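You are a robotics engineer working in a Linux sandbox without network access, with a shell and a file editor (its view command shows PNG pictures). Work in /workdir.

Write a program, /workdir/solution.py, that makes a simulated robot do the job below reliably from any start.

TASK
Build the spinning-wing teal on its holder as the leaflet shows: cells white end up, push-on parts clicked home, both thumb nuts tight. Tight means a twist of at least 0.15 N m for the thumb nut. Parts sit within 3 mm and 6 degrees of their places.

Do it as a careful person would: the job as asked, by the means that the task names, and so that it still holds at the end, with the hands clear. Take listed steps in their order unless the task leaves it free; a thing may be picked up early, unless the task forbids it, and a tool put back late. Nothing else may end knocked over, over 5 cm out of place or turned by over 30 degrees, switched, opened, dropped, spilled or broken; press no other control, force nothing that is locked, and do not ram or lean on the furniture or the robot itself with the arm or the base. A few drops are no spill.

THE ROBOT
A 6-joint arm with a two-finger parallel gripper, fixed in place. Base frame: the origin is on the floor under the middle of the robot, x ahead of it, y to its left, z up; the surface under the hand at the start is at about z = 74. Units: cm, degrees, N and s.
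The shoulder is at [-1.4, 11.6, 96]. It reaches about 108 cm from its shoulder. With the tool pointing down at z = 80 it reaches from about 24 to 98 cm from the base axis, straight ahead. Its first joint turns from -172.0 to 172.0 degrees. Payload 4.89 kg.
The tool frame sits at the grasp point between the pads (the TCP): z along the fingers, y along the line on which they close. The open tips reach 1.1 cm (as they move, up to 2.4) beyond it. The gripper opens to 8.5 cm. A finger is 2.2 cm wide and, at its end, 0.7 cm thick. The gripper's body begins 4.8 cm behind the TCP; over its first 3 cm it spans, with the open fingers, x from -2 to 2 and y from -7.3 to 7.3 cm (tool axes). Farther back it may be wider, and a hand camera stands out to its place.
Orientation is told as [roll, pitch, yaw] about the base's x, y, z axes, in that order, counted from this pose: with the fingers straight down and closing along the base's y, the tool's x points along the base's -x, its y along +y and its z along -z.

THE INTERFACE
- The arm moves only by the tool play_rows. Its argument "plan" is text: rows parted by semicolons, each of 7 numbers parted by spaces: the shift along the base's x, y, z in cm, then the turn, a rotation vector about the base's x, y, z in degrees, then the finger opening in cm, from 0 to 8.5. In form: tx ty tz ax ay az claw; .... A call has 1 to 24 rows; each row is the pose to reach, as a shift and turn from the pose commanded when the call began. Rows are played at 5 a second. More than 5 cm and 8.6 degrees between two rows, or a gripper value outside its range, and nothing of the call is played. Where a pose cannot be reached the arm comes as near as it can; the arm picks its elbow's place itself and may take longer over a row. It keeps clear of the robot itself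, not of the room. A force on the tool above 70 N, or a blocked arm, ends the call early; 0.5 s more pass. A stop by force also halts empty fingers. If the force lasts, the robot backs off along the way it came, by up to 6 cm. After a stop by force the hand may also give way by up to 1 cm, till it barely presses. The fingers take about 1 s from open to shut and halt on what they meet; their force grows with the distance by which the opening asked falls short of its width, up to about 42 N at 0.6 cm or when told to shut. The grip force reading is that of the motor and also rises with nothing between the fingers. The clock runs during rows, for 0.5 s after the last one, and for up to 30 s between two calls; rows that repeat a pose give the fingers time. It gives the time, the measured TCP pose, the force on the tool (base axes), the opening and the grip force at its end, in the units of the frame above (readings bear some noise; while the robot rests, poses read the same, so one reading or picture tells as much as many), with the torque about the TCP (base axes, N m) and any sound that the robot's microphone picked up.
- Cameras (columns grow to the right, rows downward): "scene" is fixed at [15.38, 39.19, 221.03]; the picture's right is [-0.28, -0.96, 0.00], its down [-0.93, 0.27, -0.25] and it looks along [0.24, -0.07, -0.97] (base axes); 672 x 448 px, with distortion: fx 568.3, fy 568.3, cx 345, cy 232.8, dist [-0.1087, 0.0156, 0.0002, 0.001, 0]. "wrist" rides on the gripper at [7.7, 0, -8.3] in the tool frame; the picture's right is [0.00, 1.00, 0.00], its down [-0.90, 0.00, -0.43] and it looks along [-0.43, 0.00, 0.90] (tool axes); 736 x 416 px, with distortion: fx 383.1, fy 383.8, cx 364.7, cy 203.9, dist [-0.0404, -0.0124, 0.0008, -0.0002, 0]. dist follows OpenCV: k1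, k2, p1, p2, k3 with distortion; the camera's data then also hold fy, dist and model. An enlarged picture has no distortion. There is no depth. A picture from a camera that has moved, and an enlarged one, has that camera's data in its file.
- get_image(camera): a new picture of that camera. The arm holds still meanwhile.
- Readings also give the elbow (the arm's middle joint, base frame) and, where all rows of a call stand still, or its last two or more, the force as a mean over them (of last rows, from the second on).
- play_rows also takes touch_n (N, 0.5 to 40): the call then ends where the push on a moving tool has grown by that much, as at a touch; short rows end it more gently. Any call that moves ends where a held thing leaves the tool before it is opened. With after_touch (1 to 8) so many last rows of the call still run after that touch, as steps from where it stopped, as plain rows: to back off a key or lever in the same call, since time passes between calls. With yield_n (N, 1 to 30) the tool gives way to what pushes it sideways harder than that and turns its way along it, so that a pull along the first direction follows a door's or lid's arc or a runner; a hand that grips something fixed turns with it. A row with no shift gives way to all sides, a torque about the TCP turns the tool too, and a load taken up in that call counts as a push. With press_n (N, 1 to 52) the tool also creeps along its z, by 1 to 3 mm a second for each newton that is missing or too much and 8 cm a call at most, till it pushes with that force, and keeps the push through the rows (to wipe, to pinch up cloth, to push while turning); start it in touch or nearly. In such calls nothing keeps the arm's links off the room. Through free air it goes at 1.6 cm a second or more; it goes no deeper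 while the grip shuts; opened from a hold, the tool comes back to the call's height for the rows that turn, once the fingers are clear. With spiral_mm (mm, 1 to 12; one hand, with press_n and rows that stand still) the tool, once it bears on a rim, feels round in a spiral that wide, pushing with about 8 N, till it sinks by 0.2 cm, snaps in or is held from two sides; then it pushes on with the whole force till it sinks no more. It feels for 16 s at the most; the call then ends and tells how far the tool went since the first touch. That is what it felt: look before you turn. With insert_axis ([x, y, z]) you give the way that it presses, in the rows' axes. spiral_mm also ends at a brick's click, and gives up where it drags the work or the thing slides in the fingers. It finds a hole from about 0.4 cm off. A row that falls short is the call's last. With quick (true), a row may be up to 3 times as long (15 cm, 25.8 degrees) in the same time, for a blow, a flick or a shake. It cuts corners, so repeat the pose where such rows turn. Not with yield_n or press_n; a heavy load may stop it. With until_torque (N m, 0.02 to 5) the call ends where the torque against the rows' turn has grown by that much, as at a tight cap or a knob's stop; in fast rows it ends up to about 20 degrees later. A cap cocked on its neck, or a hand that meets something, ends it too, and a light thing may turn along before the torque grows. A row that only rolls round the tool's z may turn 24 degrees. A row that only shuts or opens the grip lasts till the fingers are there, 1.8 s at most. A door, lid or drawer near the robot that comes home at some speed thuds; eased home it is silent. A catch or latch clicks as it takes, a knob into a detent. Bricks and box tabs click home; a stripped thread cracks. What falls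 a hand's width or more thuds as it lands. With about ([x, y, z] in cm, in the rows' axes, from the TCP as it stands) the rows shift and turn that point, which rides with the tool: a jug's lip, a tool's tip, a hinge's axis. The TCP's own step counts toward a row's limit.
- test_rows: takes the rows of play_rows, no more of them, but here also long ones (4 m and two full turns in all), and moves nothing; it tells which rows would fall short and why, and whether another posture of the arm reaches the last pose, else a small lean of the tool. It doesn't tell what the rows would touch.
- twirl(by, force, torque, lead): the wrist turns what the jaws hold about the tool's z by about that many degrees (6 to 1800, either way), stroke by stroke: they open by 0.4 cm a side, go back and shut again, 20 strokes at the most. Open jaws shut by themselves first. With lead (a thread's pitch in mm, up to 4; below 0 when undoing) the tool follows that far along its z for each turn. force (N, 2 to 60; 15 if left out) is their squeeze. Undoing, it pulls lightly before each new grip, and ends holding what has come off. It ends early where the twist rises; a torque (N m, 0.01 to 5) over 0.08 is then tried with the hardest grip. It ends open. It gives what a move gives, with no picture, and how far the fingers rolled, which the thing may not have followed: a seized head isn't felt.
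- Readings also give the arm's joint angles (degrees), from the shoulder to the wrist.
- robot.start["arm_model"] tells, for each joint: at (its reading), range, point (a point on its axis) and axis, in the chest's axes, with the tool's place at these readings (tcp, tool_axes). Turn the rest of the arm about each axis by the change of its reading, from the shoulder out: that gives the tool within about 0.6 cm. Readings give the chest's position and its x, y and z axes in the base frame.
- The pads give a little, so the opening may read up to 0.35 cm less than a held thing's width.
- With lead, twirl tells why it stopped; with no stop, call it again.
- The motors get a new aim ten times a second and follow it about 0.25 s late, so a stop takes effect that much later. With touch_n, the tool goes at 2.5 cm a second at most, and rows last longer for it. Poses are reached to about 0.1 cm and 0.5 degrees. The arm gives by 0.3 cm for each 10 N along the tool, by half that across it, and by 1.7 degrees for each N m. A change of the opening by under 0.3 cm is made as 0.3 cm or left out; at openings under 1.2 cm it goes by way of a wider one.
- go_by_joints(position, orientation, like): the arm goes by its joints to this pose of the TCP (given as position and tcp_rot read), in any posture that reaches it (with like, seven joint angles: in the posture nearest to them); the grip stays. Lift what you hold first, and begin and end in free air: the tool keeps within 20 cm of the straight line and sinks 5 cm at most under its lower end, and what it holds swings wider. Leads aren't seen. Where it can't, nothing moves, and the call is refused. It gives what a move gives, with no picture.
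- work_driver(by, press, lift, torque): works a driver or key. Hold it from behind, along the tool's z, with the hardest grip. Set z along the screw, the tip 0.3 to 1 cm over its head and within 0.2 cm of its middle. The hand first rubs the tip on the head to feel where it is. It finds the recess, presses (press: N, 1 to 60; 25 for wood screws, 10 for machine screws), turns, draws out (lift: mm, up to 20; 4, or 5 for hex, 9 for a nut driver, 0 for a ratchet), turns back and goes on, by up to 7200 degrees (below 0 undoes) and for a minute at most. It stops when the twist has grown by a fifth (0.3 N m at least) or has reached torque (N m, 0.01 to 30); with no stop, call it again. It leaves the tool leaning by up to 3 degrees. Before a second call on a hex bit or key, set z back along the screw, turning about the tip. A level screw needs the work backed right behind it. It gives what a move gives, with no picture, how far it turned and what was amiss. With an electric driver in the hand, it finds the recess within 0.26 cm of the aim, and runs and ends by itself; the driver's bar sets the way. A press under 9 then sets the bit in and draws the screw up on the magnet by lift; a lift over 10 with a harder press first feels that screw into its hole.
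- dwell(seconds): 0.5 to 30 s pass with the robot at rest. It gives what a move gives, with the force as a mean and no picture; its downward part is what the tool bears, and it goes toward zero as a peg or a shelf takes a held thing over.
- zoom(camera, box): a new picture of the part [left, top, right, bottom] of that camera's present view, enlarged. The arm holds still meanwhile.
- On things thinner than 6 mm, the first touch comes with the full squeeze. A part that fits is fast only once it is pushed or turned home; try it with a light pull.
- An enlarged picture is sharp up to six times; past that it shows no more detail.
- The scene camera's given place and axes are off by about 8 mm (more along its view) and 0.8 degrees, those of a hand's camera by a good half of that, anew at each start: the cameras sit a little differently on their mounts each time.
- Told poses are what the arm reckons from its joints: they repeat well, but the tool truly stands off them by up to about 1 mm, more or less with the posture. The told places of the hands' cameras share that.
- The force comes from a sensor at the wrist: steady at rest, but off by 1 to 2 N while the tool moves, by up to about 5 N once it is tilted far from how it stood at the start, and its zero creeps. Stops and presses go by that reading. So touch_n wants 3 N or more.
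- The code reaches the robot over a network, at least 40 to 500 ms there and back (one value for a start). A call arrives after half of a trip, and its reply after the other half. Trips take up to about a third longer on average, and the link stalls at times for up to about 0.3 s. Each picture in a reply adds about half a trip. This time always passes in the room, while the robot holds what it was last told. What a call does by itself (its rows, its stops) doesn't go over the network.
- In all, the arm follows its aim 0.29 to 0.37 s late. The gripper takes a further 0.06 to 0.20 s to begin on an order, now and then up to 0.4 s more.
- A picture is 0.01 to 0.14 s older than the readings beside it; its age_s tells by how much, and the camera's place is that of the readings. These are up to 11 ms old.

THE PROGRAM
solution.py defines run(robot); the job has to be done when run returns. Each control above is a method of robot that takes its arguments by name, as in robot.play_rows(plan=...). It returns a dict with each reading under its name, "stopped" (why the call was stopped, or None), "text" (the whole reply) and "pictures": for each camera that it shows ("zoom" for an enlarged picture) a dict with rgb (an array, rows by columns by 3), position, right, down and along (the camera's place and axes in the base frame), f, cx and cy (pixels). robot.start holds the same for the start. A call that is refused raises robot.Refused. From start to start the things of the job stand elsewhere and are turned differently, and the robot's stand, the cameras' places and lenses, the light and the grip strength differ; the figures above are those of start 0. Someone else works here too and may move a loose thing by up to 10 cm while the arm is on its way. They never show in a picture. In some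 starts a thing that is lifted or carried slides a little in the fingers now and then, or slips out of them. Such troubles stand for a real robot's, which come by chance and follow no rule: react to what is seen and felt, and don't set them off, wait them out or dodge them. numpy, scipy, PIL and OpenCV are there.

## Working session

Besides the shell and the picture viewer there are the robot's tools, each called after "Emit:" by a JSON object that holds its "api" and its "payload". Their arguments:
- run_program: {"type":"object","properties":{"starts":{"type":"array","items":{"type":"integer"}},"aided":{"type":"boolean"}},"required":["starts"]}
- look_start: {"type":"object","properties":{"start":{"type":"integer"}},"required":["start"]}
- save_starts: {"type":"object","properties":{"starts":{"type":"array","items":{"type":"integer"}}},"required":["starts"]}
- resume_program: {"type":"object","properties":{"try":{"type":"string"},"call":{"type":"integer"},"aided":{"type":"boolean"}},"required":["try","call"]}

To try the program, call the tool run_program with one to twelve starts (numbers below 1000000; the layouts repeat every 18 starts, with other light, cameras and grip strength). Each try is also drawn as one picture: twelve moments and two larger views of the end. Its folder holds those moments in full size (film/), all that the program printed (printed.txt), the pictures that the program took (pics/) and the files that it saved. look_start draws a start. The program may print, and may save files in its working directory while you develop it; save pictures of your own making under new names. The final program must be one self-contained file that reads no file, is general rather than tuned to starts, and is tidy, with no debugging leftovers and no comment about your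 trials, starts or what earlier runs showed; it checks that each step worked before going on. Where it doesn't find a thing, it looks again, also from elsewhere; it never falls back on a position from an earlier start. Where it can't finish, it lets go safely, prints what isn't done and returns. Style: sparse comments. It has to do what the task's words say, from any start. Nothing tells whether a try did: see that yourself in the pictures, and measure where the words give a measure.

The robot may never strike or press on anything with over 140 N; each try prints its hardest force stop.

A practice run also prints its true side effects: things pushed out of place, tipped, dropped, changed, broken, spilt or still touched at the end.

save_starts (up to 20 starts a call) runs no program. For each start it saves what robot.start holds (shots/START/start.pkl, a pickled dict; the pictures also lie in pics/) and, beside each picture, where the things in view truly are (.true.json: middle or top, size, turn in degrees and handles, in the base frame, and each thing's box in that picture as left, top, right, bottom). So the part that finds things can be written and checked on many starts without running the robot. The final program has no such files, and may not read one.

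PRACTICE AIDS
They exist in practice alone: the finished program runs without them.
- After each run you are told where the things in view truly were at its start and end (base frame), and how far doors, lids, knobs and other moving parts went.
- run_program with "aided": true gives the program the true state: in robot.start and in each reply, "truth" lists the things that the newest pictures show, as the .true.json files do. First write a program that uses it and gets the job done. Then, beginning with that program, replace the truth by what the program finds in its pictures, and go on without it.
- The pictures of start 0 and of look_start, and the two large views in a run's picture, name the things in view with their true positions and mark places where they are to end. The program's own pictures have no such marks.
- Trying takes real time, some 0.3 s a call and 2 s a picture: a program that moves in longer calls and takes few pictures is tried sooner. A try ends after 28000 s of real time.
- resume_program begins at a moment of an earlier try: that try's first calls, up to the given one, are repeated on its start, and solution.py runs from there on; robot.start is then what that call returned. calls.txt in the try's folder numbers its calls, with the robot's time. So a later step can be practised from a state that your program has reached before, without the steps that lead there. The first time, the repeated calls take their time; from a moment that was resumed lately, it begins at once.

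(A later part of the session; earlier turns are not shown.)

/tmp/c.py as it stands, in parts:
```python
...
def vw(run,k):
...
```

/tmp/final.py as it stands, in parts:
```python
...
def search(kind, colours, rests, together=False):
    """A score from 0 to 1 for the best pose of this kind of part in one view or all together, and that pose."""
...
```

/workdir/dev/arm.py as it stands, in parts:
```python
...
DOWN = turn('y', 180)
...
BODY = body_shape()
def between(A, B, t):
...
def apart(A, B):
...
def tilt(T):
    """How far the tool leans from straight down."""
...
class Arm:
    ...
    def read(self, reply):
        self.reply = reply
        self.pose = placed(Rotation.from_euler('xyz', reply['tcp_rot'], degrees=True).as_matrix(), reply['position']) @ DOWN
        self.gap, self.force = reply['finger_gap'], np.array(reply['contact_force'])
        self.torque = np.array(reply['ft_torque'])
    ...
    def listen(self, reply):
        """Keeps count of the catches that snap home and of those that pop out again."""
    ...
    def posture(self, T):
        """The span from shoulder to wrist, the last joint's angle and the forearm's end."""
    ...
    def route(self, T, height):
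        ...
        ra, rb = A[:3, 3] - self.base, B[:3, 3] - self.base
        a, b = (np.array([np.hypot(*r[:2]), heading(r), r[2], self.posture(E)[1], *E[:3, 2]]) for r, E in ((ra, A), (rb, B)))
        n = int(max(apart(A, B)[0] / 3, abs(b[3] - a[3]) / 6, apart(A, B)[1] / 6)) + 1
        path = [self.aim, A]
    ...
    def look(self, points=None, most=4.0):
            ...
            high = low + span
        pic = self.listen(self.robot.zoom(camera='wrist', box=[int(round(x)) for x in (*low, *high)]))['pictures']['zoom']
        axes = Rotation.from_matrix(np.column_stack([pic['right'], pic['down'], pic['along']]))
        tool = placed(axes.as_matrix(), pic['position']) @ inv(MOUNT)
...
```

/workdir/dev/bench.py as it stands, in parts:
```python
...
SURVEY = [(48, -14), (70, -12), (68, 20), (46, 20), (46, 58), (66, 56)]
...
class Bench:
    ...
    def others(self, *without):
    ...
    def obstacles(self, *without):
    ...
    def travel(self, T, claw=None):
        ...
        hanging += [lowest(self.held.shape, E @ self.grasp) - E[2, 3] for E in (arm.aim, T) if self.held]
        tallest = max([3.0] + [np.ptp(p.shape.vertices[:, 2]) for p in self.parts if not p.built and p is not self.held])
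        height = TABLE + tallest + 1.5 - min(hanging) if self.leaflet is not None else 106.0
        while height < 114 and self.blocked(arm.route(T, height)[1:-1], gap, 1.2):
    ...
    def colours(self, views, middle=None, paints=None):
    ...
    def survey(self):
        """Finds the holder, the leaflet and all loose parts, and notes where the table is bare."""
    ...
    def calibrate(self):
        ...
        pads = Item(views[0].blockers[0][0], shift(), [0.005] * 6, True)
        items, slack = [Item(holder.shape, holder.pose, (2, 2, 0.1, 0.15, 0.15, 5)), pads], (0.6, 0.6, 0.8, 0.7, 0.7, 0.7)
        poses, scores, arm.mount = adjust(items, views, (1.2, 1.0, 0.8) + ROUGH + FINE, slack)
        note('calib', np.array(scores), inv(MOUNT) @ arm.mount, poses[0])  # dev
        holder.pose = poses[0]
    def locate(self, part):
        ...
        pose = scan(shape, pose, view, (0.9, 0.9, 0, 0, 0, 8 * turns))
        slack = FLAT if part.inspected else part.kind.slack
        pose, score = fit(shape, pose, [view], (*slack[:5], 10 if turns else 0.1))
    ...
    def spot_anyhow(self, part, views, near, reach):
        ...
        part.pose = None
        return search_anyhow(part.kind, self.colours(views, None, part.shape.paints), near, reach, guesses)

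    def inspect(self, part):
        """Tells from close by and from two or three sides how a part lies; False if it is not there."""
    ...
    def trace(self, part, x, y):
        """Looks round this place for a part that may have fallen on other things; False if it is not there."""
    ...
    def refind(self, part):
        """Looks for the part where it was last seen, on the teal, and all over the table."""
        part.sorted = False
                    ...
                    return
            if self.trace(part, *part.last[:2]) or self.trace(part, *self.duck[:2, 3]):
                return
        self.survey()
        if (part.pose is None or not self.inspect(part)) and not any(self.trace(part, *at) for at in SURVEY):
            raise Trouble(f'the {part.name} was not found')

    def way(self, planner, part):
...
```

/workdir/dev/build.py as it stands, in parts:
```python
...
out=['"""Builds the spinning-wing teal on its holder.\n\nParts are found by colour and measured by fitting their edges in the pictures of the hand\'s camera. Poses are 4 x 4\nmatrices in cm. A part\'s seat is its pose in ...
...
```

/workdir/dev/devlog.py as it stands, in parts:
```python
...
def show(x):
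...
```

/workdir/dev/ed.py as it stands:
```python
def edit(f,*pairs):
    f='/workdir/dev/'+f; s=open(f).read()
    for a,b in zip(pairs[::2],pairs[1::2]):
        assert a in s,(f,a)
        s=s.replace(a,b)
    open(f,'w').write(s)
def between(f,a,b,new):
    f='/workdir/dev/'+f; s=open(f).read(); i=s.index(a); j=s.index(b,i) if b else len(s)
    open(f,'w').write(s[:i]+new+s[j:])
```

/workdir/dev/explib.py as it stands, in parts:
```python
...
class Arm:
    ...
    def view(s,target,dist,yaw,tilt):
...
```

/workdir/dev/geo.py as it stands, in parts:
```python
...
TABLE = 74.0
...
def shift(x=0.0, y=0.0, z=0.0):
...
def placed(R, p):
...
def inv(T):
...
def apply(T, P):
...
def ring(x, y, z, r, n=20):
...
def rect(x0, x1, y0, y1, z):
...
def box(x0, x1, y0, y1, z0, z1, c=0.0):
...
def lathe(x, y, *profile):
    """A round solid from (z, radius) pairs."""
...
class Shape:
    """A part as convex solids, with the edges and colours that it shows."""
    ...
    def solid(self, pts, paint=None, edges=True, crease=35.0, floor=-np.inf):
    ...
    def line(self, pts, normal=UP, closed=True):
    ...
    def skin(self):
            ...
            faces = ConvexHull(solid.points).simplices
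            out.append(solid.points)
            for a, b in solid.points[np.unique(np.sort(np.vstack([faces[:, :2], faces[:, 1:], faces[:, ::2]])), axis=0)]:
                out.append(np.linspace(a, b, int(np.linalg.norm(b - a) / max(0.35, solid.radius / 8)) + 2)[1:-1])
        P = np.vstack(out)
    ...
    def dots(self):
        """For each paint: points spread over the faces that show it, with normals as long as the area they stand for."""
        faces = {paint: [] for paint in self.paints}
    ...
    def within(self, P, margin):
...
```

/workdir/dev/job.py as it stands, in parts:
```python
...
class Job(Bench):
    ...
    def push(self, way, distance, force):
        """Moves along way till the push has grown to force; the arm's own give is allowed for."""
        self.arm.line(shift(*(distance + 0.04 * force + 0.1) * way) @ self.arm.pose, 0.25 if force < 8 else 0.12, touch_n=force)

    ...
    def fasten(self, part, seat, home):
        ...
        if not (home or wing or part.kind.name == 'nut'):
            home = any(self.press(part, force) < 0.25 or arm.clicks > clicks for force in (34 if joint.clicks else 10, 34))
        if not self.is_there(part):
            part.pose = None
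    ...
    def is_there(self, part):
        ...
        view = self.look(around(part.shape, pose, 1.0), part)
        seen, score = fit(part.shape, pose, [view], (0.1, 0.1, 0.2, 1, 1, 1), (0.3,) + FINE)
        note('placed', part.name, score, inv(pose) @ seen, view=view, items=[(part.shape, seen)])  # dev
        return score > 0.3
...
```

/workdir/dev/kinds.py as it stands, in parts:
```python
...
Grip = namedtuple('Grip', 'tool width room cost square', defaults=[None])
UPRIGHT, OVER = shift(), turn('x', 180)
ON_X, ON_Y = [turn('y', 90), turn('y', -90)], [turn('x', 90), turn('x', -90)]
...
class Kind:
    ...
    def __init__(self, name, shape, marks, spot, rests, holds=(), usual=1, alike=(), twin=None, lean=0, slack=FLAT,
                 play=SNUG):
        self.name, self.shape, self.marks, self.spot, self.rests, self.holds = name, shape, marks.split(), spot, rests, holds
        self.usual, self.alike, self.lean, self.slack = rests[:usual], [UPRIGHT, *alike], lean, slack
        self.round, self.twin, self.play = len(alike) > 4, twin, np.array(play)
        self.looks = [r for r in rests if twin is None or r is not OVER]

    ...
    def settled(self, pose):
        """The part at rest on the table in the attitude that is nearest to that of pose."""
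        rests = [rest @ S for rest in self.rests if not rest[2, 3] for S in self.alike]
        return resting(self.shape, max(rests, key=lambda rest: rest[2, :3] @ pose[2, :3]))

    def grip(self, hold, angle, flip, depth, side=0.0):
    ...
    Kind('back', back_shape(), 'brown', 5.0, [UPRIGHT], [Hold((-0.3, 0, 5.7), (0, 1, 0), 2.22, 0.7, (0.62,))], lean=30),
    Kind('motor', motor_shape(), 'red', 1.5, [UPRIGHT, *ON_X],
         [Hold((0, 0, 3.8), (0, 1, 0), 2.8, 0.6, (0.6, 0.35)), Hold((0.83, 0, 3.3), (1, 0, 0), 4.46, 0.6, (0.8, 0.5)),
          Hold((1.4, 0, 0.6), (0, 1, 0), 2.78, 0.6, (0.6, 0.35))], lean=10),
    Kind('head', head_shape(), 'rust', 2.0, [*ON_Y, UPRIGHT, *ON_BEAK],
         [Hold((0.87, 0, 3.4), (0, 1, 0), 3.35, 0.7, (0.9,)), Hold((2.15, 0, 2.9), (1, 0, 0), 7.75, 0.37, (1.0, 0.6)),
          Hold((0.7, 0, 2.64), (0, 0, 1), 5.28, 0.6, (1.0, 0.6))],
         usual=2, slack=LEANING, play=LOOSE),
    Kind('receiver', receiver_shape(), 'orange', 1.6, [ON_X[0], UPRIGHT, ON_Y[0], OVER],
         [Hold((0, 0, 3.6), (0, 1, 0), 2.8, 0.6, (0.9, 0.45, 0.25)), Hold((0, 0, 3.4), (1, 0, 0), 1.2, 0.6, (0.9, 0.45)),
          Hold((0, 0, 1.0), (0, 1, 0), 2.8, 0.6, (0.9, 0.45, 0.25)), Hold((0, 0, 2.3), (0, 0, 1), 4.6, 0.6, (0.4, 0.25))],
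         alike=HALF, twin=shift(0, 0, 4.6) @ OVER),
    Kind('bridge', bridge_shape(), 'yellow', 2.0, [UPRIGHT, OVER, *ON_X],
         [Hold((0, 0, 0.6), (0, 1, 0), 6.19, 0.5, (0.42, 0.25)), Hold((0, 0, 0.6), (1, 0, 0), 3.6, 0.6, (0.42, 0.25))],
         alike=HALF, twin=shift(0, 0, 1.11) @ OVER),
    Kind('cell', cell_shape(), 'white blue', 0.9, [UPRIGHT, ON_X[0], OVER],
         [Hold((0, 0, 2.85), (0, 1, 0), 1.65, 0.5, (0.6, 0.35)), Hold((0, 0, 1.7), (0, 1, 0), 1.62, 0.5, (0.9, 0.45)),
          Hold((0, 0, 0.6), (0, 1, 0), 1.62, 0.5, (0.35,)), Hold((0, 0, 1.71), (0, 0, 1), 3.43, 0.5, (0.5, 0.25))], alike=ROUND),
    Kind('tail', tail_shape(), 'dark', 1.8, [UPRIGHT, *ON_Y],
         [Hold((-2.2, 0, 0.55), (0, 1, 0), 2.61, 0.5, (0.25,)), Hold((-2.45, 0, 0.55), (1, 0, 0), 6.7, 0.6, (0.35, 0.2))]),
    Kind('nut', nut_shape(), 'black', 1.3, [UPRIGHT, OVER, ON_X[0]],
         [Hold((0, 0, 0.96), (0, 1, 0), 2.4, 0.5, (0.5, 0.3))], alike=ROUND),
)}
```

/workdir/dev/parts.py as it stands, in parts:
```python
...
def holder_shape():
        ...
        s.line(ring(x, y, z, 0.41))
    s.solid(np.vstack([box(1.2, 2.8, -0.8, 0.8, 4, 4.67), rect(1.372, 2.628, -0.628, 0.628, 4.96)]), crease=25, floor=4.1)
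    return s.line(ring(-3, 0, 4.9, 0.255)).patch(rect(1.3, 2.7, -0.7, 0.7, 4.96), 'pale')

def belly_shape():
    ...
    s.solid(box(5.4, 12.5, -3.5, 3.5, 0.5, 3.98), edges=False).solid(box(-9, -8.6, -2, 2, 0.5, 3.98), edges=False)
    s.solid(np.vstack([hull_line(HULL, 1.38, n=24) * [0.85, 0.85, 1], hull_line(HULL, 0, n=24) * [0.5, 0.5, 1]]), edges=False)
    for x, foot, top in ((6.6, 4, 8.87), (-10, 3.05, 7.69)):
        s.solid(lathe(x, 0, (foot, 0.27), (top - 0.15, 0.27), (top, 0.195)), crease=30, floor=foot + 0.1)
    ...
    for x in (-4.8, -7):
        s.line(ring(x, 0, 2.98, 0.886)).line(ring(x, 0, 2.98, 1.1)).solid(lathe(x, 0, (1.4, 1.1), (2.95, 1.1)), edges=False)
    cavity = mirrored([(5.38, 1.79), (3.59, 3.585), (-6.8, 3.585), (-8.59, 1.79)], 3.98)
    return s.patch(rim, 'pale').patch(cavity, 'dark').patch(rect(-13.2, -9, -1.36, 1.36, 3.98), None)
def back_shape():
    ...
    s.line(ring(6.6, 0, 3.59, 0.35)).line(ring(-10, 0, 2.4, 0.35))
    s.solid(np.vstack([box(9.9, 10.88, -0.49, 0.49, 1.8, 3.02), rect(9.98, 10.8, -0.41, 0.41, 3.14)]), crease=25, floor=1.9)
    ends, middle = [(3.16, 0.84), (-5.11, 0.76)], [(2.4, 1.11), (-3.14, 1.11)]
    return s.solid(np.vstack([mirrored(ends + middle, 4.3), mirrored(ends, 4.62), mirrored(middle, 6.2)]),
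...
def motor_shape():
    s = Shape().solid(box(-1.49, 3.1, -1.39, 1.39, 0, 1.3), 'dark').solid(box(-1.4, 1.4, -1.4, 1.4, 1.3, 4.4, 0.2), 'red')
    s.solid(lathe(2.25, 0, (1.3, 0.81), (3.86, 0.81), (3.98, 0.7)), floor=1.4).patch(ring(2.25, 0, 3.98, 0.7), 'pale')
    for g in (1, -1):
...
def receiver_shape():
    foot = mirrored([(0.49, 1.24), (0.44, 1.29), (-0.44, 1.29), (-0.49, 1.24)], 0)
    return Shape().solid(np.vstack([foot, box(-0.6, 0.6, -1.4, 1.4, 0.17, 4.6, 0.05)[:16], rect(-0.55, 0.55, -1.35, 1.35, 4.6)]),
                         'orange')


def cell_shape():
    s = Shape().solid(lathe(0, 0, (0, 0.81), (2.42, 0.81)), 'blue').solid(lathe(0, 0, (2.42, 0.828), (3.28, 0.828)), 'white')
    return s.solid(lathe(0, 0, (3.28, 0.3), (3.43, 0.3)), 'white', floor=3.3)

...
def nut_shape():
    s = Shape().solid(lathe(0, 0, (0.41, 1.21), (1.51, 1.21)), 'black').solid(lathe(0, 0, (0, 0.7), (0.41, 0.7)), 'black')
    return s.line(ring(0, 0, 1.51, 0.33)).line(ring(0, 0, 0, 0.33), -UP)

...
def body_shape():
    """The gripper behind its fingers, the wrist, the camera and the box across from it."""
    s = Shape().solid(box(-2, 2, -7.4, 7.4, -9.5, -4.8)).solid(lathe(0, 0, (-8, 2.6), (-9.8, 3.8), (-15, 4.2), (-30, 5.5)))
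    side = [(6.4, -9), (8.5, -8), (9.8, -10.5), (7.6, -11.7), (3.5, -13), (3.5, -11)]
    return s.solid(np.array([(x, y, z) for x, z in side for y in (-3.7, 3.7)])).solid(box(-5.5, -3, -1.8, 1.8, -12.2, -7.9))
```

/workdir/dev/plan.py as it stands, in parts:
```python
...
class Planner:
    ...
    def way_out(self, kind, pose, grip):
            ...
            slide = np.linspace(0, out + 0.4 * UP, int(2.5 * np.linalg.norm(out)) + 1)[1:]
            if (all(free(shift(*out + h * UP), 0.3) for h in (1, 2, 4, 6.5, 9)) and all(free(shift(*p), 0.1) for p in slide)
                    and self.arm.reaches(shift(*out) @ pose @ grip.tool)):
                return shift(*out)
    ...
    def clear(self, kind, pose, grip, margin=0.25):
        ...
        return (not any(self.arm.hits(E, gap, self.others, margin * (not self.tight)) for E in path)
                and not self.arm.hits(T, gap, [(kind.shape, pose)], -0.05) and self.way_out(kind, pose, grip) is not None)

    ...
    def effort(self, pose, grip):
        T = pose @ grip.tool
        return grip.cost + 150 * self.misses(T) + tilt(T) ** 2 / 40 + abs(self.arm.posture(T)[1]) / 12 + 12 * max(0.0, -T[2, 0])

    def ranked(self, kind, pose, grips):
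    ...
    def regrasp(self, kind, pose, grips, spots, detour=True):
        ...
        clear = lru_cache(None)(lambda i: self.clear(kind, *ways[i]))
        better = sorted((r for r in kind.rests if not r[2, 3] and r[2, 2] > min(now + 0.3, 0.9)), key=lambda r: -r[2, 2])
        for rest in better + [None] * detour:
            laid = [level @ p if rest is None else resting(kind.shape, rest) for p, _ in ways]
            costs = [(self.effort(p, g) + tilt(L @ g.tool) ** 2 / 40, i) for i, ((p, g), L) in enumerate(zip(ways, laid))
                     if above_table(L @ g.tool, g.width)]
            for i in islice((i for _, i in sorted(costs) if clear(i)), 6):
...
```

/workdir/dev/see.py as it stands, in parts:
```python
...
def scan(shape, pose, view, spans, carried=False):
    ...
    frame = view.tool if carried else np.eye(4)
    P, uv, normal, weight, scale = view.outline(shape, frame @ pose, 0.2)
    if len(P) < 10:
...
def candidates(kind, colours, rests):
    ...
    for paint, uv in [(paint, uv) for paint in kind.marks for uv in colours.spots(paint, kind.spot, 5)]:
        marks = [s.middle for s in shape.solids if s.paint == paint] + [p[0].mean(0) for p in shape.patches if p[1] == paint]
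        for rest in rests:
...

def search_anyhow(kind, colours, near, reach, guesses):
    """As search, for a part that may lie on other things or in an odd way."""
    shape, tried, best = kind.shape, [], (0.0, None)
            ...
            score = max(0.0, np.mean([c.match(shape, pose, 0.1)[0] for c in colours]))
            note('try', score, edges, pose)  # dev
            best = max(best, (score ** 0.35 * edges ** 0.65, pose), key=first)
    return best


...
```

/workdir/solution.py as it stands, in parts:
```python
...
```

```bash
cd /workdir && cat > /tmp/d.py <<'E'
exec(open('/tmp/c.py').read().split('for run,a,b')[0])
for f in sorted(glob.glob('/workdir/runs/034_*/notes.txt')+glob.glob('/workdir/runs/042_*/notes.txt')):
    run=f.split('/')[-2]; a=None
    for l in open(f,errors='ignore'):
        if ' inspect head' in l: a=int(l.split('#')[1])
        if ' locate head' in l and a:
            b=int(l.split('#')[1]); P=vw(run,a)[1][0][1]; v,it=vw(run,b); sc=scan(sh,P,v,(0.9,0.9,0,0,0,8)); out=[]
            for sl in (FLAT,LEANING):
                p,s=fit(sh,sc,[v],(*sl[:5],10)); c=shift(*sh.middle); d,an=apart(P@c,p@c); out.append('%.2f %.2fcm %.1fdeg'%(s,d,an))
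            print(run[9:],'up' if P[2,2]>.95 else 'beak' if P[2,2]>.7 else 'side',*out,sep=' | '); a=None
E
python3 /tmp/d.py
```

```text
100 | side | 0.92 0.06cm 0.2deg | 0.95 0.09cm 1.1deg
100 | up | 0.72 0.04cm 0.2deg | 0.72 0.10cm 0.5deg
101 | side | 0.82 0.06cm 0.3deg | 0.87 0.13cm 1.5deg
101 | up | 0.69 0.04cm 0.3deg | 0.71 0.04cm 0.7deg
102 | side | 0.84 0.08cm 0.3deg | 0.90 0.15cm 1.3deg
102 | up | 0.72 0.09cm 0.2deg | 0.74 0.08cm 0.4deg
103 | up | 0.73 0.09cm 0.6deg | 0.71 0.10cm 1.1deg
104 | side | 0.52 0.13cm 2.2deg | 0.65 0.09cm 1.8deg
104 | up | 0.75 0.06cm 0.6deg | 0.72 0.09cm 1.0deg
105 | side | 0.90 0.04cm 0.4deg | 0.92 0.08cm 1.5deg
105 | up | 0.73 0.09cm 0.0deg | 0.74 0.09cm 0.3deg
106 | side | 0.88 0.10cm 0.1deg | 0.93 0.14cm 1.0deg
106 | up | 0.72 0.03cm 0.2deg | 0.73 0.14cm 0.8deg
107 | side | 0.76 0.09cm 0.2deg | 0.83 0.15cm 2.3deg
107 | side | 0.51 0.19cm 2.6deg | 0.65 0.21cm 1.9deg
107 | up | 0.69 0.02cm 0.3deg | 0.69 0.04cm 0.3deg
108 | up | 0.72 0.09cm 0.3deg | 0.72 0.09cm 0.5deg
109 | side | 0.91 0.04cm 0.2deg | 0.96 0.06cm 1.3deg
109 | up | 0.68 0.07cm 0.5deg | 0.73 0.13cm 1.8deg
41 | side | 0.85 0.03cm 0.3deg | 0.89 0.08cm 1.3deg
41 | up | 0.69 0.05cm 0.0deg | 0.67 0.08cm 0.1deg
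67 | side | 0.82 0.05cm 0.1deg | 0.92 0.16cm 1.8deg
67 | up | 0.67 0.03cm 0.2deg | 0.67 0.03cm 0.4deg
147 | side | 0.91 0.05cm 0.1deg | 0.90 0.05cm 0.6deg
147 | side | 0.75 0.07cm 1.3deg | 0.91 0.17cm 3.4deg
147 | up | 0.77 0.02cm 0.3deg | 0.77 0.02cm 0.7deg
148 | up | 0.67 0.02cm 0.2deg | 0.69 0.04cm 0.3deg
149 | side | 0.90 0.05cm 0.1deg | 0.93 0.12cm 1.1deg
149 | up | 0.68 0.03cm 0.4deg | 0.68 0.05cm 0.5deg
150 | side | 0.80 0.05cm 0.1deg | 0.90 0.11cm 2.9deg
150 | side | 0.87 0.02cm 0.2deg | 0.89 0.02cm 0.5deg
150 | up | 0.72 0.05cm 0.9deg | 0.72 0.06cm 1.0deg
151 | up | 0.69 0.03cm 0.1deg | 0.74 0.17cm 1.5deg
152 | up | 0.71 0.05cm 0.1deg | 0.71 0.11cm 0.8deg
153 | side | 0.80 0.05cm 0.1deg | 0.81 0.11cm 0.4deg
153 | side | 0.64 0.07cm 0.7deg | 0.76 0.13cm 4.0deg
153 | side | 0.73 0.09cm 0.3deg | 0.93 0.18cm 1.6deg
153 | up | 0.75 0.08cm 0.3deg | 0.76 0.08cm 0.5deg
154 | side | 0.79 0.05cm 0.2deg | 0.79 0.05cm 0.5deg
154 | side | 0.45 0.26cm 8.7deg | 0.66 0.15cm 4.5deg
154 | side | 0.46 0.21cm 6.7deg | 0.65 0.13cm 3.3deg
155 | side | 0.84 0.04cm 0.1deg | 0.89 0.08cm 1.6deg
155 | up | 0.69 0.02cm 0.2deg | 0.71 0.10cm 0.2deg
156 | side | 0.52 0.24cm 7.0deg | 0.70 0.14cm 3.3deg
156 | side | 0.82 0.07cm 1.1deg | 0.89 0.12cm 3.2deg
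156 | up | 0.73 0.04cm 0.3deg | 0.72 0.12cm 0.6deg
```

```bash
cd /workdir && python3 - <<'E'
import sys; sys.path.insert(0,'dev')
from ed import *
edit('bench.py',"slack = FLAT if part.inspected else part.kind.slack","slack = FLAT if part.inspected and pose[2, 2] > 0.95 else part.kind.slack",
"part.shape.paints), near, reach, guesses)","part.shape.paints), near, reach, guesses, self.others())",
'''            if self.trace(part, *part.last[:2]) or self.trace(part, *self.duck[:2, 3]):
                return
        self.survey()
        if (part.pose is None or not self.inspect(part)) and not any(self.trace(part, *at) for at in SURVEY):
''','''            if self.trace(part, *part.last[:2]):
                return
        self.survey()
        if part.pose is not None and self.inspect(part):
            return
        if not any(self.trace(part, *at) for at in [self.duck[:2, 3], *SURVEY]):
''',
"Looks for the part where it was last seen, on the teal, and all over the table.","Looks for the part where it was last seen, all over the table, and on the teal.")
edit('see.py',"def search_anyhow(kind, colours, near, reach, guesses):","def search_anyhow(kind, colours, near, reach, guesses, others):",
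'''            note('try', score, edges, pose)  # dev
            best = max(best, (score ** 0.35 * edges ** 0.65, pose), key=first)
''','''            note('try', score, edges, pose)  # dev
            if not any(other.within(apply(inv(at) @ pose, [shape.middle]), -0.35) for other, at in others):
                best = max(best, (score ** 0.35 * edges ** 0.65, pose), key=first)
''',"may lie on other things or in an odd way.","may lie on the other things, though not inside them, or in an odd way.")
edit('kinds.py','''        """The part at rest on the table in the attitude that is nearest to that of pose."""
        rests = [rest @ S for rest in self.rests if not rest[2, 3] for S in self.alike]
        return resting(self.shape, max(rests, key=lambda rest: rest[2, :3] @ pose[2, :3]))
''','''        """The part at rest on the table in the attitude that is nearest to that of pose, or as it is if none is near."""
        rests = [rest @ S for rest in self.rests if not rest[2, 3] for S in self.alike]
        rest = max(rests, key=lambda rest: rest[2, :3] @ pose[2, :3])
        return resting(self.shape, rest if rest[2, :3] @ pose[2, :3] > 0.7 else placed(pose[:3, :3], (0, 0, 0)))
''')
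E
cat > /tmp/b.py <<'E'
import sys; sys.path.insert(0,'/workdir/dev')
from load import *
import plan, arm as A
for run,name,pose in (('042_start154','head',P4((72.71,-0.15,79.04),(-178.7,1.7,-13.3))),('042_start157','rear thumb nut',P4((92.92,32.73,75.27),(-18.7,88.6,18.7)))):
    j=state(run); p=next(q for q in j.parts if q.name==name); p.pose=pose; print(devlog.show(j.leaflet))
    for tight in (False,True):
        P=Planner(j.arm,j.obstacles(p),(),tight)
        t=time.time(); w=j.way(P,p)
        print(run,tight,'%.0fs'%(time.time()-t),w and (devlog.show(w[0]@w[1].tool),'tilt %.0f'%tilt(w[0]@w[1].tool),w[1].width,w[1].cost,w[1].square is not None,devlog.show(w[2])),flush=True)
        if not w:
            W=P.ranked(p.kind,pose,p.kind.grips+p.kind.spare_grips*tight); print(len(W),sum(P.clear(p.kind,*x) for x in W[:300]))
E
python3 /tmp/b.py
```

```text
<77.78 11.06 74.00|0.0 0.0 0.0>
042_start154 False 1s ('<74.09 -0.15 77.22|-1.6 -179.5 -1.4>', 'tilt 1', 3.35, 0.0, False, '<65.56 0.66 79.11|177.4 -25.1 13.4>')
042_start154 True 1s ('<74.09 -0.15 77.22|-1.6 -179.5 -1.4>', 'tilt 1', 3.35, 0.0, False, '<65.56 0.66 79.11|177.4 -25.1 13.4>')
<65.26 2.98 74.05|0.0 0.0 -8.0>
042_start157 False 0s None
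240 0
042_start157 True 1s None
932 0
```

```bash
cd /workdir && python3 dev/build.py /tmp/final.py && python3 - <<'E'
import ast,re,collections,builtins
s=open('/tmp/final.py').read(); t=ast.parse(s)
names=collections.Counter(re.findall(r'[A-Za-z_]\w*',s))
for n in ast.walk(t):
    if isinstance(n,(ast.FunctionDef,ast.ClassDef)) and names[n.name]<2 and not n.name.startswith('__'): print('unused',n.name)
    if isinstance(n,ast.FunctionDef):
        loads={x.id for x in ast.walk(n) if isinstance(x,ast.Name) and isinstance(x.ctx,ast.Load)}
        for x in ast.walk(n):
            if isinstance(x,ast.Name) and isinstance(x.ctx,ast.Store) and x.id not in loads and x.id!='_': print('unused var',n.name,x.id)
        for a in n.args.args:
            if a.arg not in loads and a.arg!='self': print('unused arg',n.name,a.arg)
top={x.id for n in t.body if isinstance(n,ast.Assign) for x in ast.walk(n) if isinstance(x,ast.Name) and isinstance(x.ctx,ast.Store)}
print('unused top',[k for k in top if names[k]<2])
imp={a.asname or a.name for n in t.body if isinstance(n,(ast.Import,ast.ImportFrom)) for a in n.names}; print('unused imports',[k for k in imp if names[k]<2])
defined=set(dir(builtins))|imp|{x.id for x in ast.walk(t) if isinstance(x,ast.Name) and isinstance(x.ctx,ast.Store)}|{x.name for x in ast.walk(t) if isinstance(x,(ast.FunctionDef,ast.ClassDef,ast.ExceptHandler))}|{x.arg for x in ast.walk(t) if isinstance(x,ast.arg)}
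print('undefined',{x.id for x in ast.walk(t) if isinstance(x,ast.Name)}-defined)
attrs={x.attr for x in ast.walk(t) if isinstance(x,ast.Attribute) and isinstance(x.ctx,ast.Store)}-{x.attr for x in ast.walk(t) if isinstance(x,ast.Attribute) and isinstance(x.ctx,ast.Load)}; print('write-only attrs',attrs)
d=[n.name for n in t.body if isinstance(n,(ast.FunctionDef,ast.ClassDef))]; print('dups',[k for k,c in collections.Counter(d).items() if c>1])
L=s.split('\n'); print('long',sum(len(l)>120 for l in L),max(map(len,L)))
for i,l in enumerate(L):
    if len(l)>120: print(i,len(l),l.strip()[:60])
print([l for l in L if re.search(r'note\(|checkpoint|devlog|open\(|/workdir',l) and 'in_the_open' not in l])
E
```

```text
1912 lines
unused var scan uv
unused run
unused var calibrate scores
unused var is_there seen
unused top []
unused imports []
undefined set()
write-only attrs set()
dups []
long 32 129
150 121 for a, b in solid.points[np.unique(np.sort(np.vstack([faces[
157 121 """For each paint: points spread over the faces that show it
325 122 s.solid(np.vstack([box(1.2, 2.8, -0.8, 0.8, 4, 4.67), rect(1
344 126 s.solid(np.vstack([hull_line(HULL, 1.38, n=24) * [0.85, 0.85
351 124 s.line(ring(x, 0, 2.98, 0.886)).line(ring(x, 0, 2.98, 1.1)).
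374 124 s.solid(np.vstack([box(9.9, 10.88, -0.49, 0.49, 1.8, 3.02), 
381 122 s = Shape().solid(box(-1.49, 3.1, -1.39, 1.39, 0, 1.3), 'dar
393 129 return Shape().solid(np.vstack([foot, box(-0.6, 0.6, -1.4, 1
398 125 s = Shape().solid(lathe(0, 0, (0, 0.81), (2.42, 0.81)), 'blu
417 122 s = Shape().solid(lathe(0, 0, (0.41, 1.21), (1.51, 1.21)), '
472 123 s = Shape().solid(box(-2, 2, -7.4, 7.4, -9.5, -4.8)).solid(l
474 124 return s.solid(np.array([(x, y, z) for x, z in side for y in
698 125 marks = [s.middle for s in shape.solids if s.paint == paint]
817 125 self.name, self.shape, self.marks, self.spot, self.rests, se
827 121 """The part at rest on the table in the attitude that is nea
881 121 [Hold((0, 0, 3.6), (0, 1, 0), 2.8, 0.6, (0.9, 0.45, 0.25)), 
882 122 Hold((0, 0, 1.0), (0, 1, 0), 2.8, 0.6, (0.9, 0.45, 0.25)), H
889 129 Hold((0, 0, 0.6), (0, 1, 0), 1.62, 0.5, (0.35,)), Hold((0, 0
891 123 [Hold((-2.2, 0, 0.55), (0, 1, 0), 2.61, 0.5, (0.25,)), Hold(
942 124 self.pose = placed(Rotation.from_euler('xyz', reply['tcp_rot
1053 125 a, b = (np.array([np.hypot(*r[:2]), heading(r), r[2], self.p
1082 122 pic = self.listen(self.robot.zoom(camera='wrist', box=[int(r
1134 124 if (all(free(shift(*out + h * UP), 0.3) for h in (1, 2, 4, 6
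1143 122 and not self.arm.hits(T, gap, [(kind.shape, pose)], -0.05) a
1151 128 return grip.cost + 150 * self.misses(T) + tilt(T) ** 2 / 40 
1170 121 better = sorted((r for r in kind.rests if not r[2, 3] and r[
1173 121 costs = [(self.effort(p, g) + tilt(L @ g.tool) ** 2 / 40, i)
1249 121 tallest = max([3.0] + [np.ptp(p.shape.vertices[:, 2]) for p 
1336 122 items, slack = [Item(holder.shape, holder.pose, (2, 2, 0.1, 
1354 122 return search_anyhow(part.kind, self.colours(views, None, pa
1654 128 self.arm.line(shift(*(distance + 0.04 * force + 0.1) * way) 
1738 123 home = any(self.press(part, force) < 0.25 or arm.clicks > cl
[]
```

```bash
cd /workdir && python3 - <<'E'
import sys; sys.path.insert(0,'dev')
from ed import *
edit('geo.py',
'''            out.append(solid.points)
            for a, b in solid.points[np.unique(np.sort(np.vstack([faces[:, :2], faces[:, 1:], faces[:, ::2]])), axis=0)]:
''','''            edges = np.unique(np.sort(np.vstack([faces[:, :2], faces[:, 1:], faces[:, ::2]])), axis=0)
            out.append(solid.points)
            for a, b in solid.points[edges]:
''',
"points spread over the faces that show it, with normals as long as the area they stand for.","points spread over its faces, with normals as long as the area that they stand for.")
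edit('parts.py',
'''    s.solid(np.vstack([box(1.2, 2.8, -0.8, 0.8, 4, 4.67), rect(1.372, 2.628, -0.628, 0.628, 4.96)]), crease=25, floor=4.1)
''','''    peg = np.vstack([box(1.2, 2.8, -0.8, 0.8, 4, 4.67), rect(1.372, 2.628, -0.628, 0.628, 4.96)])
    s.solid(peg, crease=25, floor=4.1)
''',
'''    s.solid(np.vstack([hull_line(HULL, 1.38, n=24) * [0.85, 0.85, 1], hull_line(HULL, 0, n=24) * [0.5, 0.5, 1]]), edges=False)
''','''    s.solid(np.vstack([hull_line(HULL, z, n=24) * [k, k, 1] for z, k in ((1.38, 0.85), (0, 0.5))]), edges=False)
''',
'''        s.line(ring(x, 0, 2.98, 0.886)).line(ring(x, 0, 2.98, 1.1)).solid(lathe(x, 0, (1.4, 1.1), (2.95, 1.1)), edges=False)
''','''        s.line(ring(x, 0, 2.98, 0.886)).line(ring(x, 0, 2.98, 1.1))
        s.solid(lathe(x, 0, (1.4, 1.1), (2.95, 1.1)), edges=False)
''',
'''    s.solid(np.vstack([box(9.9, 10.88, -0.49, 0.49, 1.8, 3.02), rect(9.98, 10.8, -0.41, 0.41, 3.14)]), crease=25, floor=1.9)
''','''    peg = np.vstack([box(9.9, 10.88, -0.49, 0.49, 1.8, 3.02), rect(9.98, 10.8, -0.41, 0.41, 3.14)])
    s.solid(peg, crease=25, floor=1.9)
''',
"0, 1.3), 'dark').solid(box(-1.4,","0, 1.3), 'dark')\n    s.solid(box(-1.4,",
'''    return Shape().solid(np.vstack([foot, box(-0.6, 0.6, -1.4, 1.4, 0.17, 4.6, 0.05)[:16], rect(-0.55, 0.55, -1.35, 1.35, 4.6)]),
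                         'orange')
''','''    sides, top = box(-0.6, 0.6, -1.4, 1.4, 0.17, 4.6, 0.05)[:16], rect(-0.55, 0.55, -1.35, 1.35, 4.6)
    return Shape().solid(np.vstack([foot, sides, top]), 'orange')
''',
"(2.42, 0.81)), 'blue').solid(","(2.42, 0.81)), 'blue')\n    s.solid(",
"(1.51, 1.21)), 'black').solid(","(1.51, 1.21)), 'black')\n    s.solid(",
"-9.5, -4.8)).solid(lathe(","-9.5, -4.8))\n    s.solid(lathe(",
"    return s.solid(np.array([(x, y, z) for x, z in side for y in (-3.7, 3.7)])).solid(","    s.solid(np.array([(x, y, z) for x, z in side for y in (-3.7, 3.7)]))\n    return s.solid(")
edit('see.py',"if s.paint == paint] + [p[0].mean(0) for p","if s.paint == paint]\n        marks += [p[0].mean(0) for p",
"    P, uv, normal, weight, scale = view.outline(shape, frame @ pose, 0.2)","    P, _, normal, weight, scale = view.outline(shape, frame @ pose, 0.2)")
edit('kinds.py',
'''        self.name, self.shape, self.marks, self.spot, self.rests, self.holds = name, shape, marks.split(), spot, rests, holds
        self.usual, self.alike, self.lean, self.slack = rests[:usual], [UPRIGHT, *alike], lean, slack
        self.round, self.twin, self.play = len(alike) > 4, twin, np.array(play)
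''','''        self.name, self.shape, self.marks, self.spot = name, shape, marks.split(), spot
        self.rests, self.usual, self.holds, self.lean = rests, rests[:usual], holds, lean
        self.alike, self.round, self.twin = [UPRIGHT, *alike], len(alike) > 4, twin
        self.slack, self.play = slack, np.array(play)
''',
"The part at rest on the table in the attitude that is nearest to that of pose, or as it is if none is near.","The part on the table in the rest that is nearest to pose, or turned as at pose if none is near.")
between('kinds.py',"    Kind('motor'",None,'''    Kind('motor', motor_shape(), 'red', 1.5, [UPRIGHT, *ON_X],
         [Hold((0, 0, 3.8), Y, 2.8, 0.6, (0.6, 0.35)), Hold((0.83, 0, 3.3), X, 4.46, 0.6, (0.8, 0.5)),
          Hold((1.4, 0, 0.6), Y, 2.78, 0.6, (0.6, 0.35))], lean=10),
    Kind('head', head_shape(), 'rust', 2.0, [*ON_Y, UPRIGHT, *ON_BEAK],
         [Hold((0.87, 0, 3.4), Y, 3.35, 0.7, (0.9,)), Hold((2.15, 0, 2.9), X, 7.75, 0.37, (1.0, 0.6)),
          Hold((0.7, 0, 2.64), Z, 5.28, 0.6, (1.0, 0.6))], usual=2, slack=LEANING, play=LOOSE),
    Kind('receiver', receiver_shape(), 'orange', 1.6, [ON_X[0], UPRIGHT, ON_Y[0], OVER],
         [Hold((0, 0, 3.6), Y, 2.8, 0.6, (0.9, 0.45, 0.25)), Hold((0, 0, 3.4), X, 1.2, 0.6, (0.9, 0.45)),
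          Hold((0, 0, 1.0), Y, 2.8, 0.6, (0.9, 0.45, 0.25)), Hold((0, 0, 2.3), Z, 4.6, 0.6, (0.4, 0.25))],
         alike=HALF, twin=shift(0, 0, 4.6) @ OVER),
    Kind('bridge', bridge_shape(), 'yellow', 2.0, [UPRIGHT, OVER, *ON_X],
         [Hold((0, 0, 0.6), Y, 6.19, 0.5, (0.42, 0.25)), Hold((0, 0, 0.6), X, 3.6, 0.6, (0.42, 0.25))],
         alike=HALF, twin=shift(0, 0, 1.11) @ OVER),
    Kind('cell', cell_shape(), 'white blue', 0.9, [UPRIGHT, ON_X[0], OVER],
         [Hold((0, 0, 2.85), Y, 1.65, 0.5, (0.6, 0.35)), Hold((0, 0, 1.7), Y, 1.62, 0.5, (0.9, 0.45)),
          Hold((0, 0, 0.6), Y, 1.62, 0.5, (0.35,)), Hold((0, 0, 1.71), Z, 3.43, 0.5, (0.5, 0.25))], alike=ROUND),
    Kind('tail', tail_shape(), 'dark', 1.8, [UPRIGHT, *ON_Y],
         [Hold((-2.2, 0, 0.55), Y, 2.61, 0.5, (0.25,)), Hold((-2.45, 0, 0.55), X, 6.7, 0.6, (0.35, 0.2))]),
    Kind('nut', nut_shape(), 'black', 1.3, [UPRIGHT, OVER, ON_X[0]],
         [Hold((0, 0, 0.96), Y, 2.4, 0.5, (0.5, 0.3))], alike=ROUND),
)}
''')
edit('kinds.py',"), (0, 1, 0), ","), Y, ","UPRIGHT, OVER = shift()","X, Y, Z = (1, 0, 0), (0, 1, 0), (0, 0, 1)\nUPRIGHT, OVER = shift()")
edit('arm.py',
'''        self.pose = placed(Rotation.from_euler('xyz', reply['tcp_rot'], degrees=True).as_matrix(), reply['position']) @ DOWN
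''','''        axes = Rotation.from_euler('xyz', reply['tcp_rot'], degrees=True).as_matrix()
        self.pose = placed(axes, reply['position']) @ DOWN
''',
"*E[:3, 2]]) for r, E in","*E[:3, 2]])\n                for r, E in",
'''        pic = self.listen(self.robot.zoom(camera='wrist', box=[int(round(x)) for x in (*low, *high)]))['pictures']['zoom']
''','''        reply = self.robot.zoom(camera='wrist', box=[int(round(x)) for x in (*low, *high)])
        pic = self.listen(reply)['pictures']['zoom']
''')
edit('plan.py',
'''for h in (1, 2, 4, 6.5, 9)) and all(free(shift(*p), 0.1) for p in slide)
                    and self''','''for h in (1, 2, 4, 6.5, 9))
                    and all(free(shift(*p), 0.1) for p in slide) and self''',
"[(kind.shape, pose)], -0.05) and self.way_out","[(kind.shape, pose)], -0.05)\n                and self.way_out",
'''        return grip.cost + 150 * self.misses(T) + tilt(T) ** 2 / 40 + abs(self.arm.posture(T)[1]) / 12 + 12 * max(0.0, -T[2, 0])
''','''        strain = tilt(T) ** 2 / 40 + abs(self.arm.posture(T)[1]) / 12 + 12 * max(0.0, -T[2, 0])
        return grip.cost + strain + 150 * self.misses(T)
''',
'''        better = sorted((r for r in kind.rests if not r[2, 3] and r[2, 2] > min(now + 0.3, 0.9)), key=lambda r: -r[2, 2])
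        for rest in better + [None] * detour:
''','''        better = [r for r in kind.rests if not r[2, 3] and r[2, 2] > min(now + 0.3, 0.9)]
        for rest in sorted(better, key=lambda r: -r[2, 2]) + [None] * detour:
''',
''' / 40, i) for i, ((p, g), L) in enumerate(zip(ways, laid))
                     if above''',''' / 40, i)
                     for i, ((p, g), L) in enumerate(zip(ways, laid)) if above''')
edit('bench.py',
'''        tallest = max([3.0] + [np.ptp(p.shape.vertices[:, 2]) for p in self.parts if not p.built and p is not self.held])
        height = TABLE + tallest + 1.5 - min(hanging) if''','''        loose = [np.ptp(p.shape.vertices[:, 2]) for p in self.parts if not p.built and p is not self.held]
        height = TABLE + max([3.0] + loose) + 1.5 - min(hanging) if''',
'''        items, slack = [Item(holder.shape, holder.pose, (2, 2, 0.1, 0.15, 0.15, 5)), pads], (0.6, 0.6, 0.8, 0.7, 0.7, 0.7)
        poses, scores, arm.mount = adjust(items, views, (1.2, 1.0, 0.8) + ROUGH + FINE, slack)
        note('calib', np.array(scores), inv''','''        items = [Item(holder.shape, holder.pose, (2, 2, 0.1, 0.15, 0.15, 5)), pads]
        poses, _, arm.mount = adjust(items, views, (1.2, 1.0, 0.8) + ROUGH + FINE, (0.6, 0.6, 0.8, 0.7, 0.7, 0.7))
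        note('calib', np.array(_), inv''',
'''        return search_anyhow(part.kind, self.colours(views, None, part.shape.paints), near,''','''        colours = self.colours(views, None, part.shape.paints)
        return search_anyhow(part.kind, colours, near,''')
edit('job.py',
'''        self.arm.line(shift(*(distance + 0.04 * force + 0.1) * way) @ self.arm.pose, 0.25''','''        beyond = shift(*(distance + 0.04 * force + 0.1) * way) @ self.arm.pose
        self.arm.line(beyond, 0.25''',
'''            home = any(self.press(part, force) < 0.25 or arm.clicks > clicks for force in (34 if joint.clicks else 10, 34))
''','''            forces = 34 if joint.clicks else 10, 34
            home = any(self.press(part, force) < 0.25 or arm.clicks > clicks for force in forces)
''',
"        seen, score = fit(part.shape, pose, [view], (0.1, 0.1, 0.2, 1, 1, 1)","        _, score = fit(part.shape, pose, [view], (0.1, 0.1, 0.2, 1, 1, 1)",
"inv(pose) @ seen, view=view, items=[(part.shape, seen)])","inv(pose) @ _, view=view, items=[(part.shape, _)])")
E
python3 dev/build.py /tmp/final2.py && awk 'length>120' /tmp/final2.py; cd /tmp && python3 - <<'E'
import final as a, final2 as b, numpy as np
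for k in a.KINDS:
    A,B=a.KINDS[k],b.KINDS[k]
    assert np.allclose(A.shape.vertices,B.shape.vertices) and np.allclose(A.shape.edges,B.shape.edges) and A.holds==B.holds and np.allclose(A.shape.skin,B.shape.skin),k
    assert all(np.allclose(getattr(A,x),getattr(B,x)) for x in ('rests','usual','alike','slack','play','lean','spot','round'))
assert np.allclose(a.BODY.vertices,b.BODY.vertices); print('same')
E
cd /workdir; grep -n "\bX\b\|\bY\b\|\bZ\b" dev/{geo,parts,see,arm,plan,bench,job}.py | head
```

```text
1931 lines
same
```

```bash
cd /workdir && ls dev/drops.txt 2>&1; python3 dev/build.py && cp solution.py bak/solution_043.py && rm -rf bak/dev_043 && cp -r dev bak/dev_043
```

```text
ls: cannot access 'dev/drops.txt': No such file or directory
1931 lines
```

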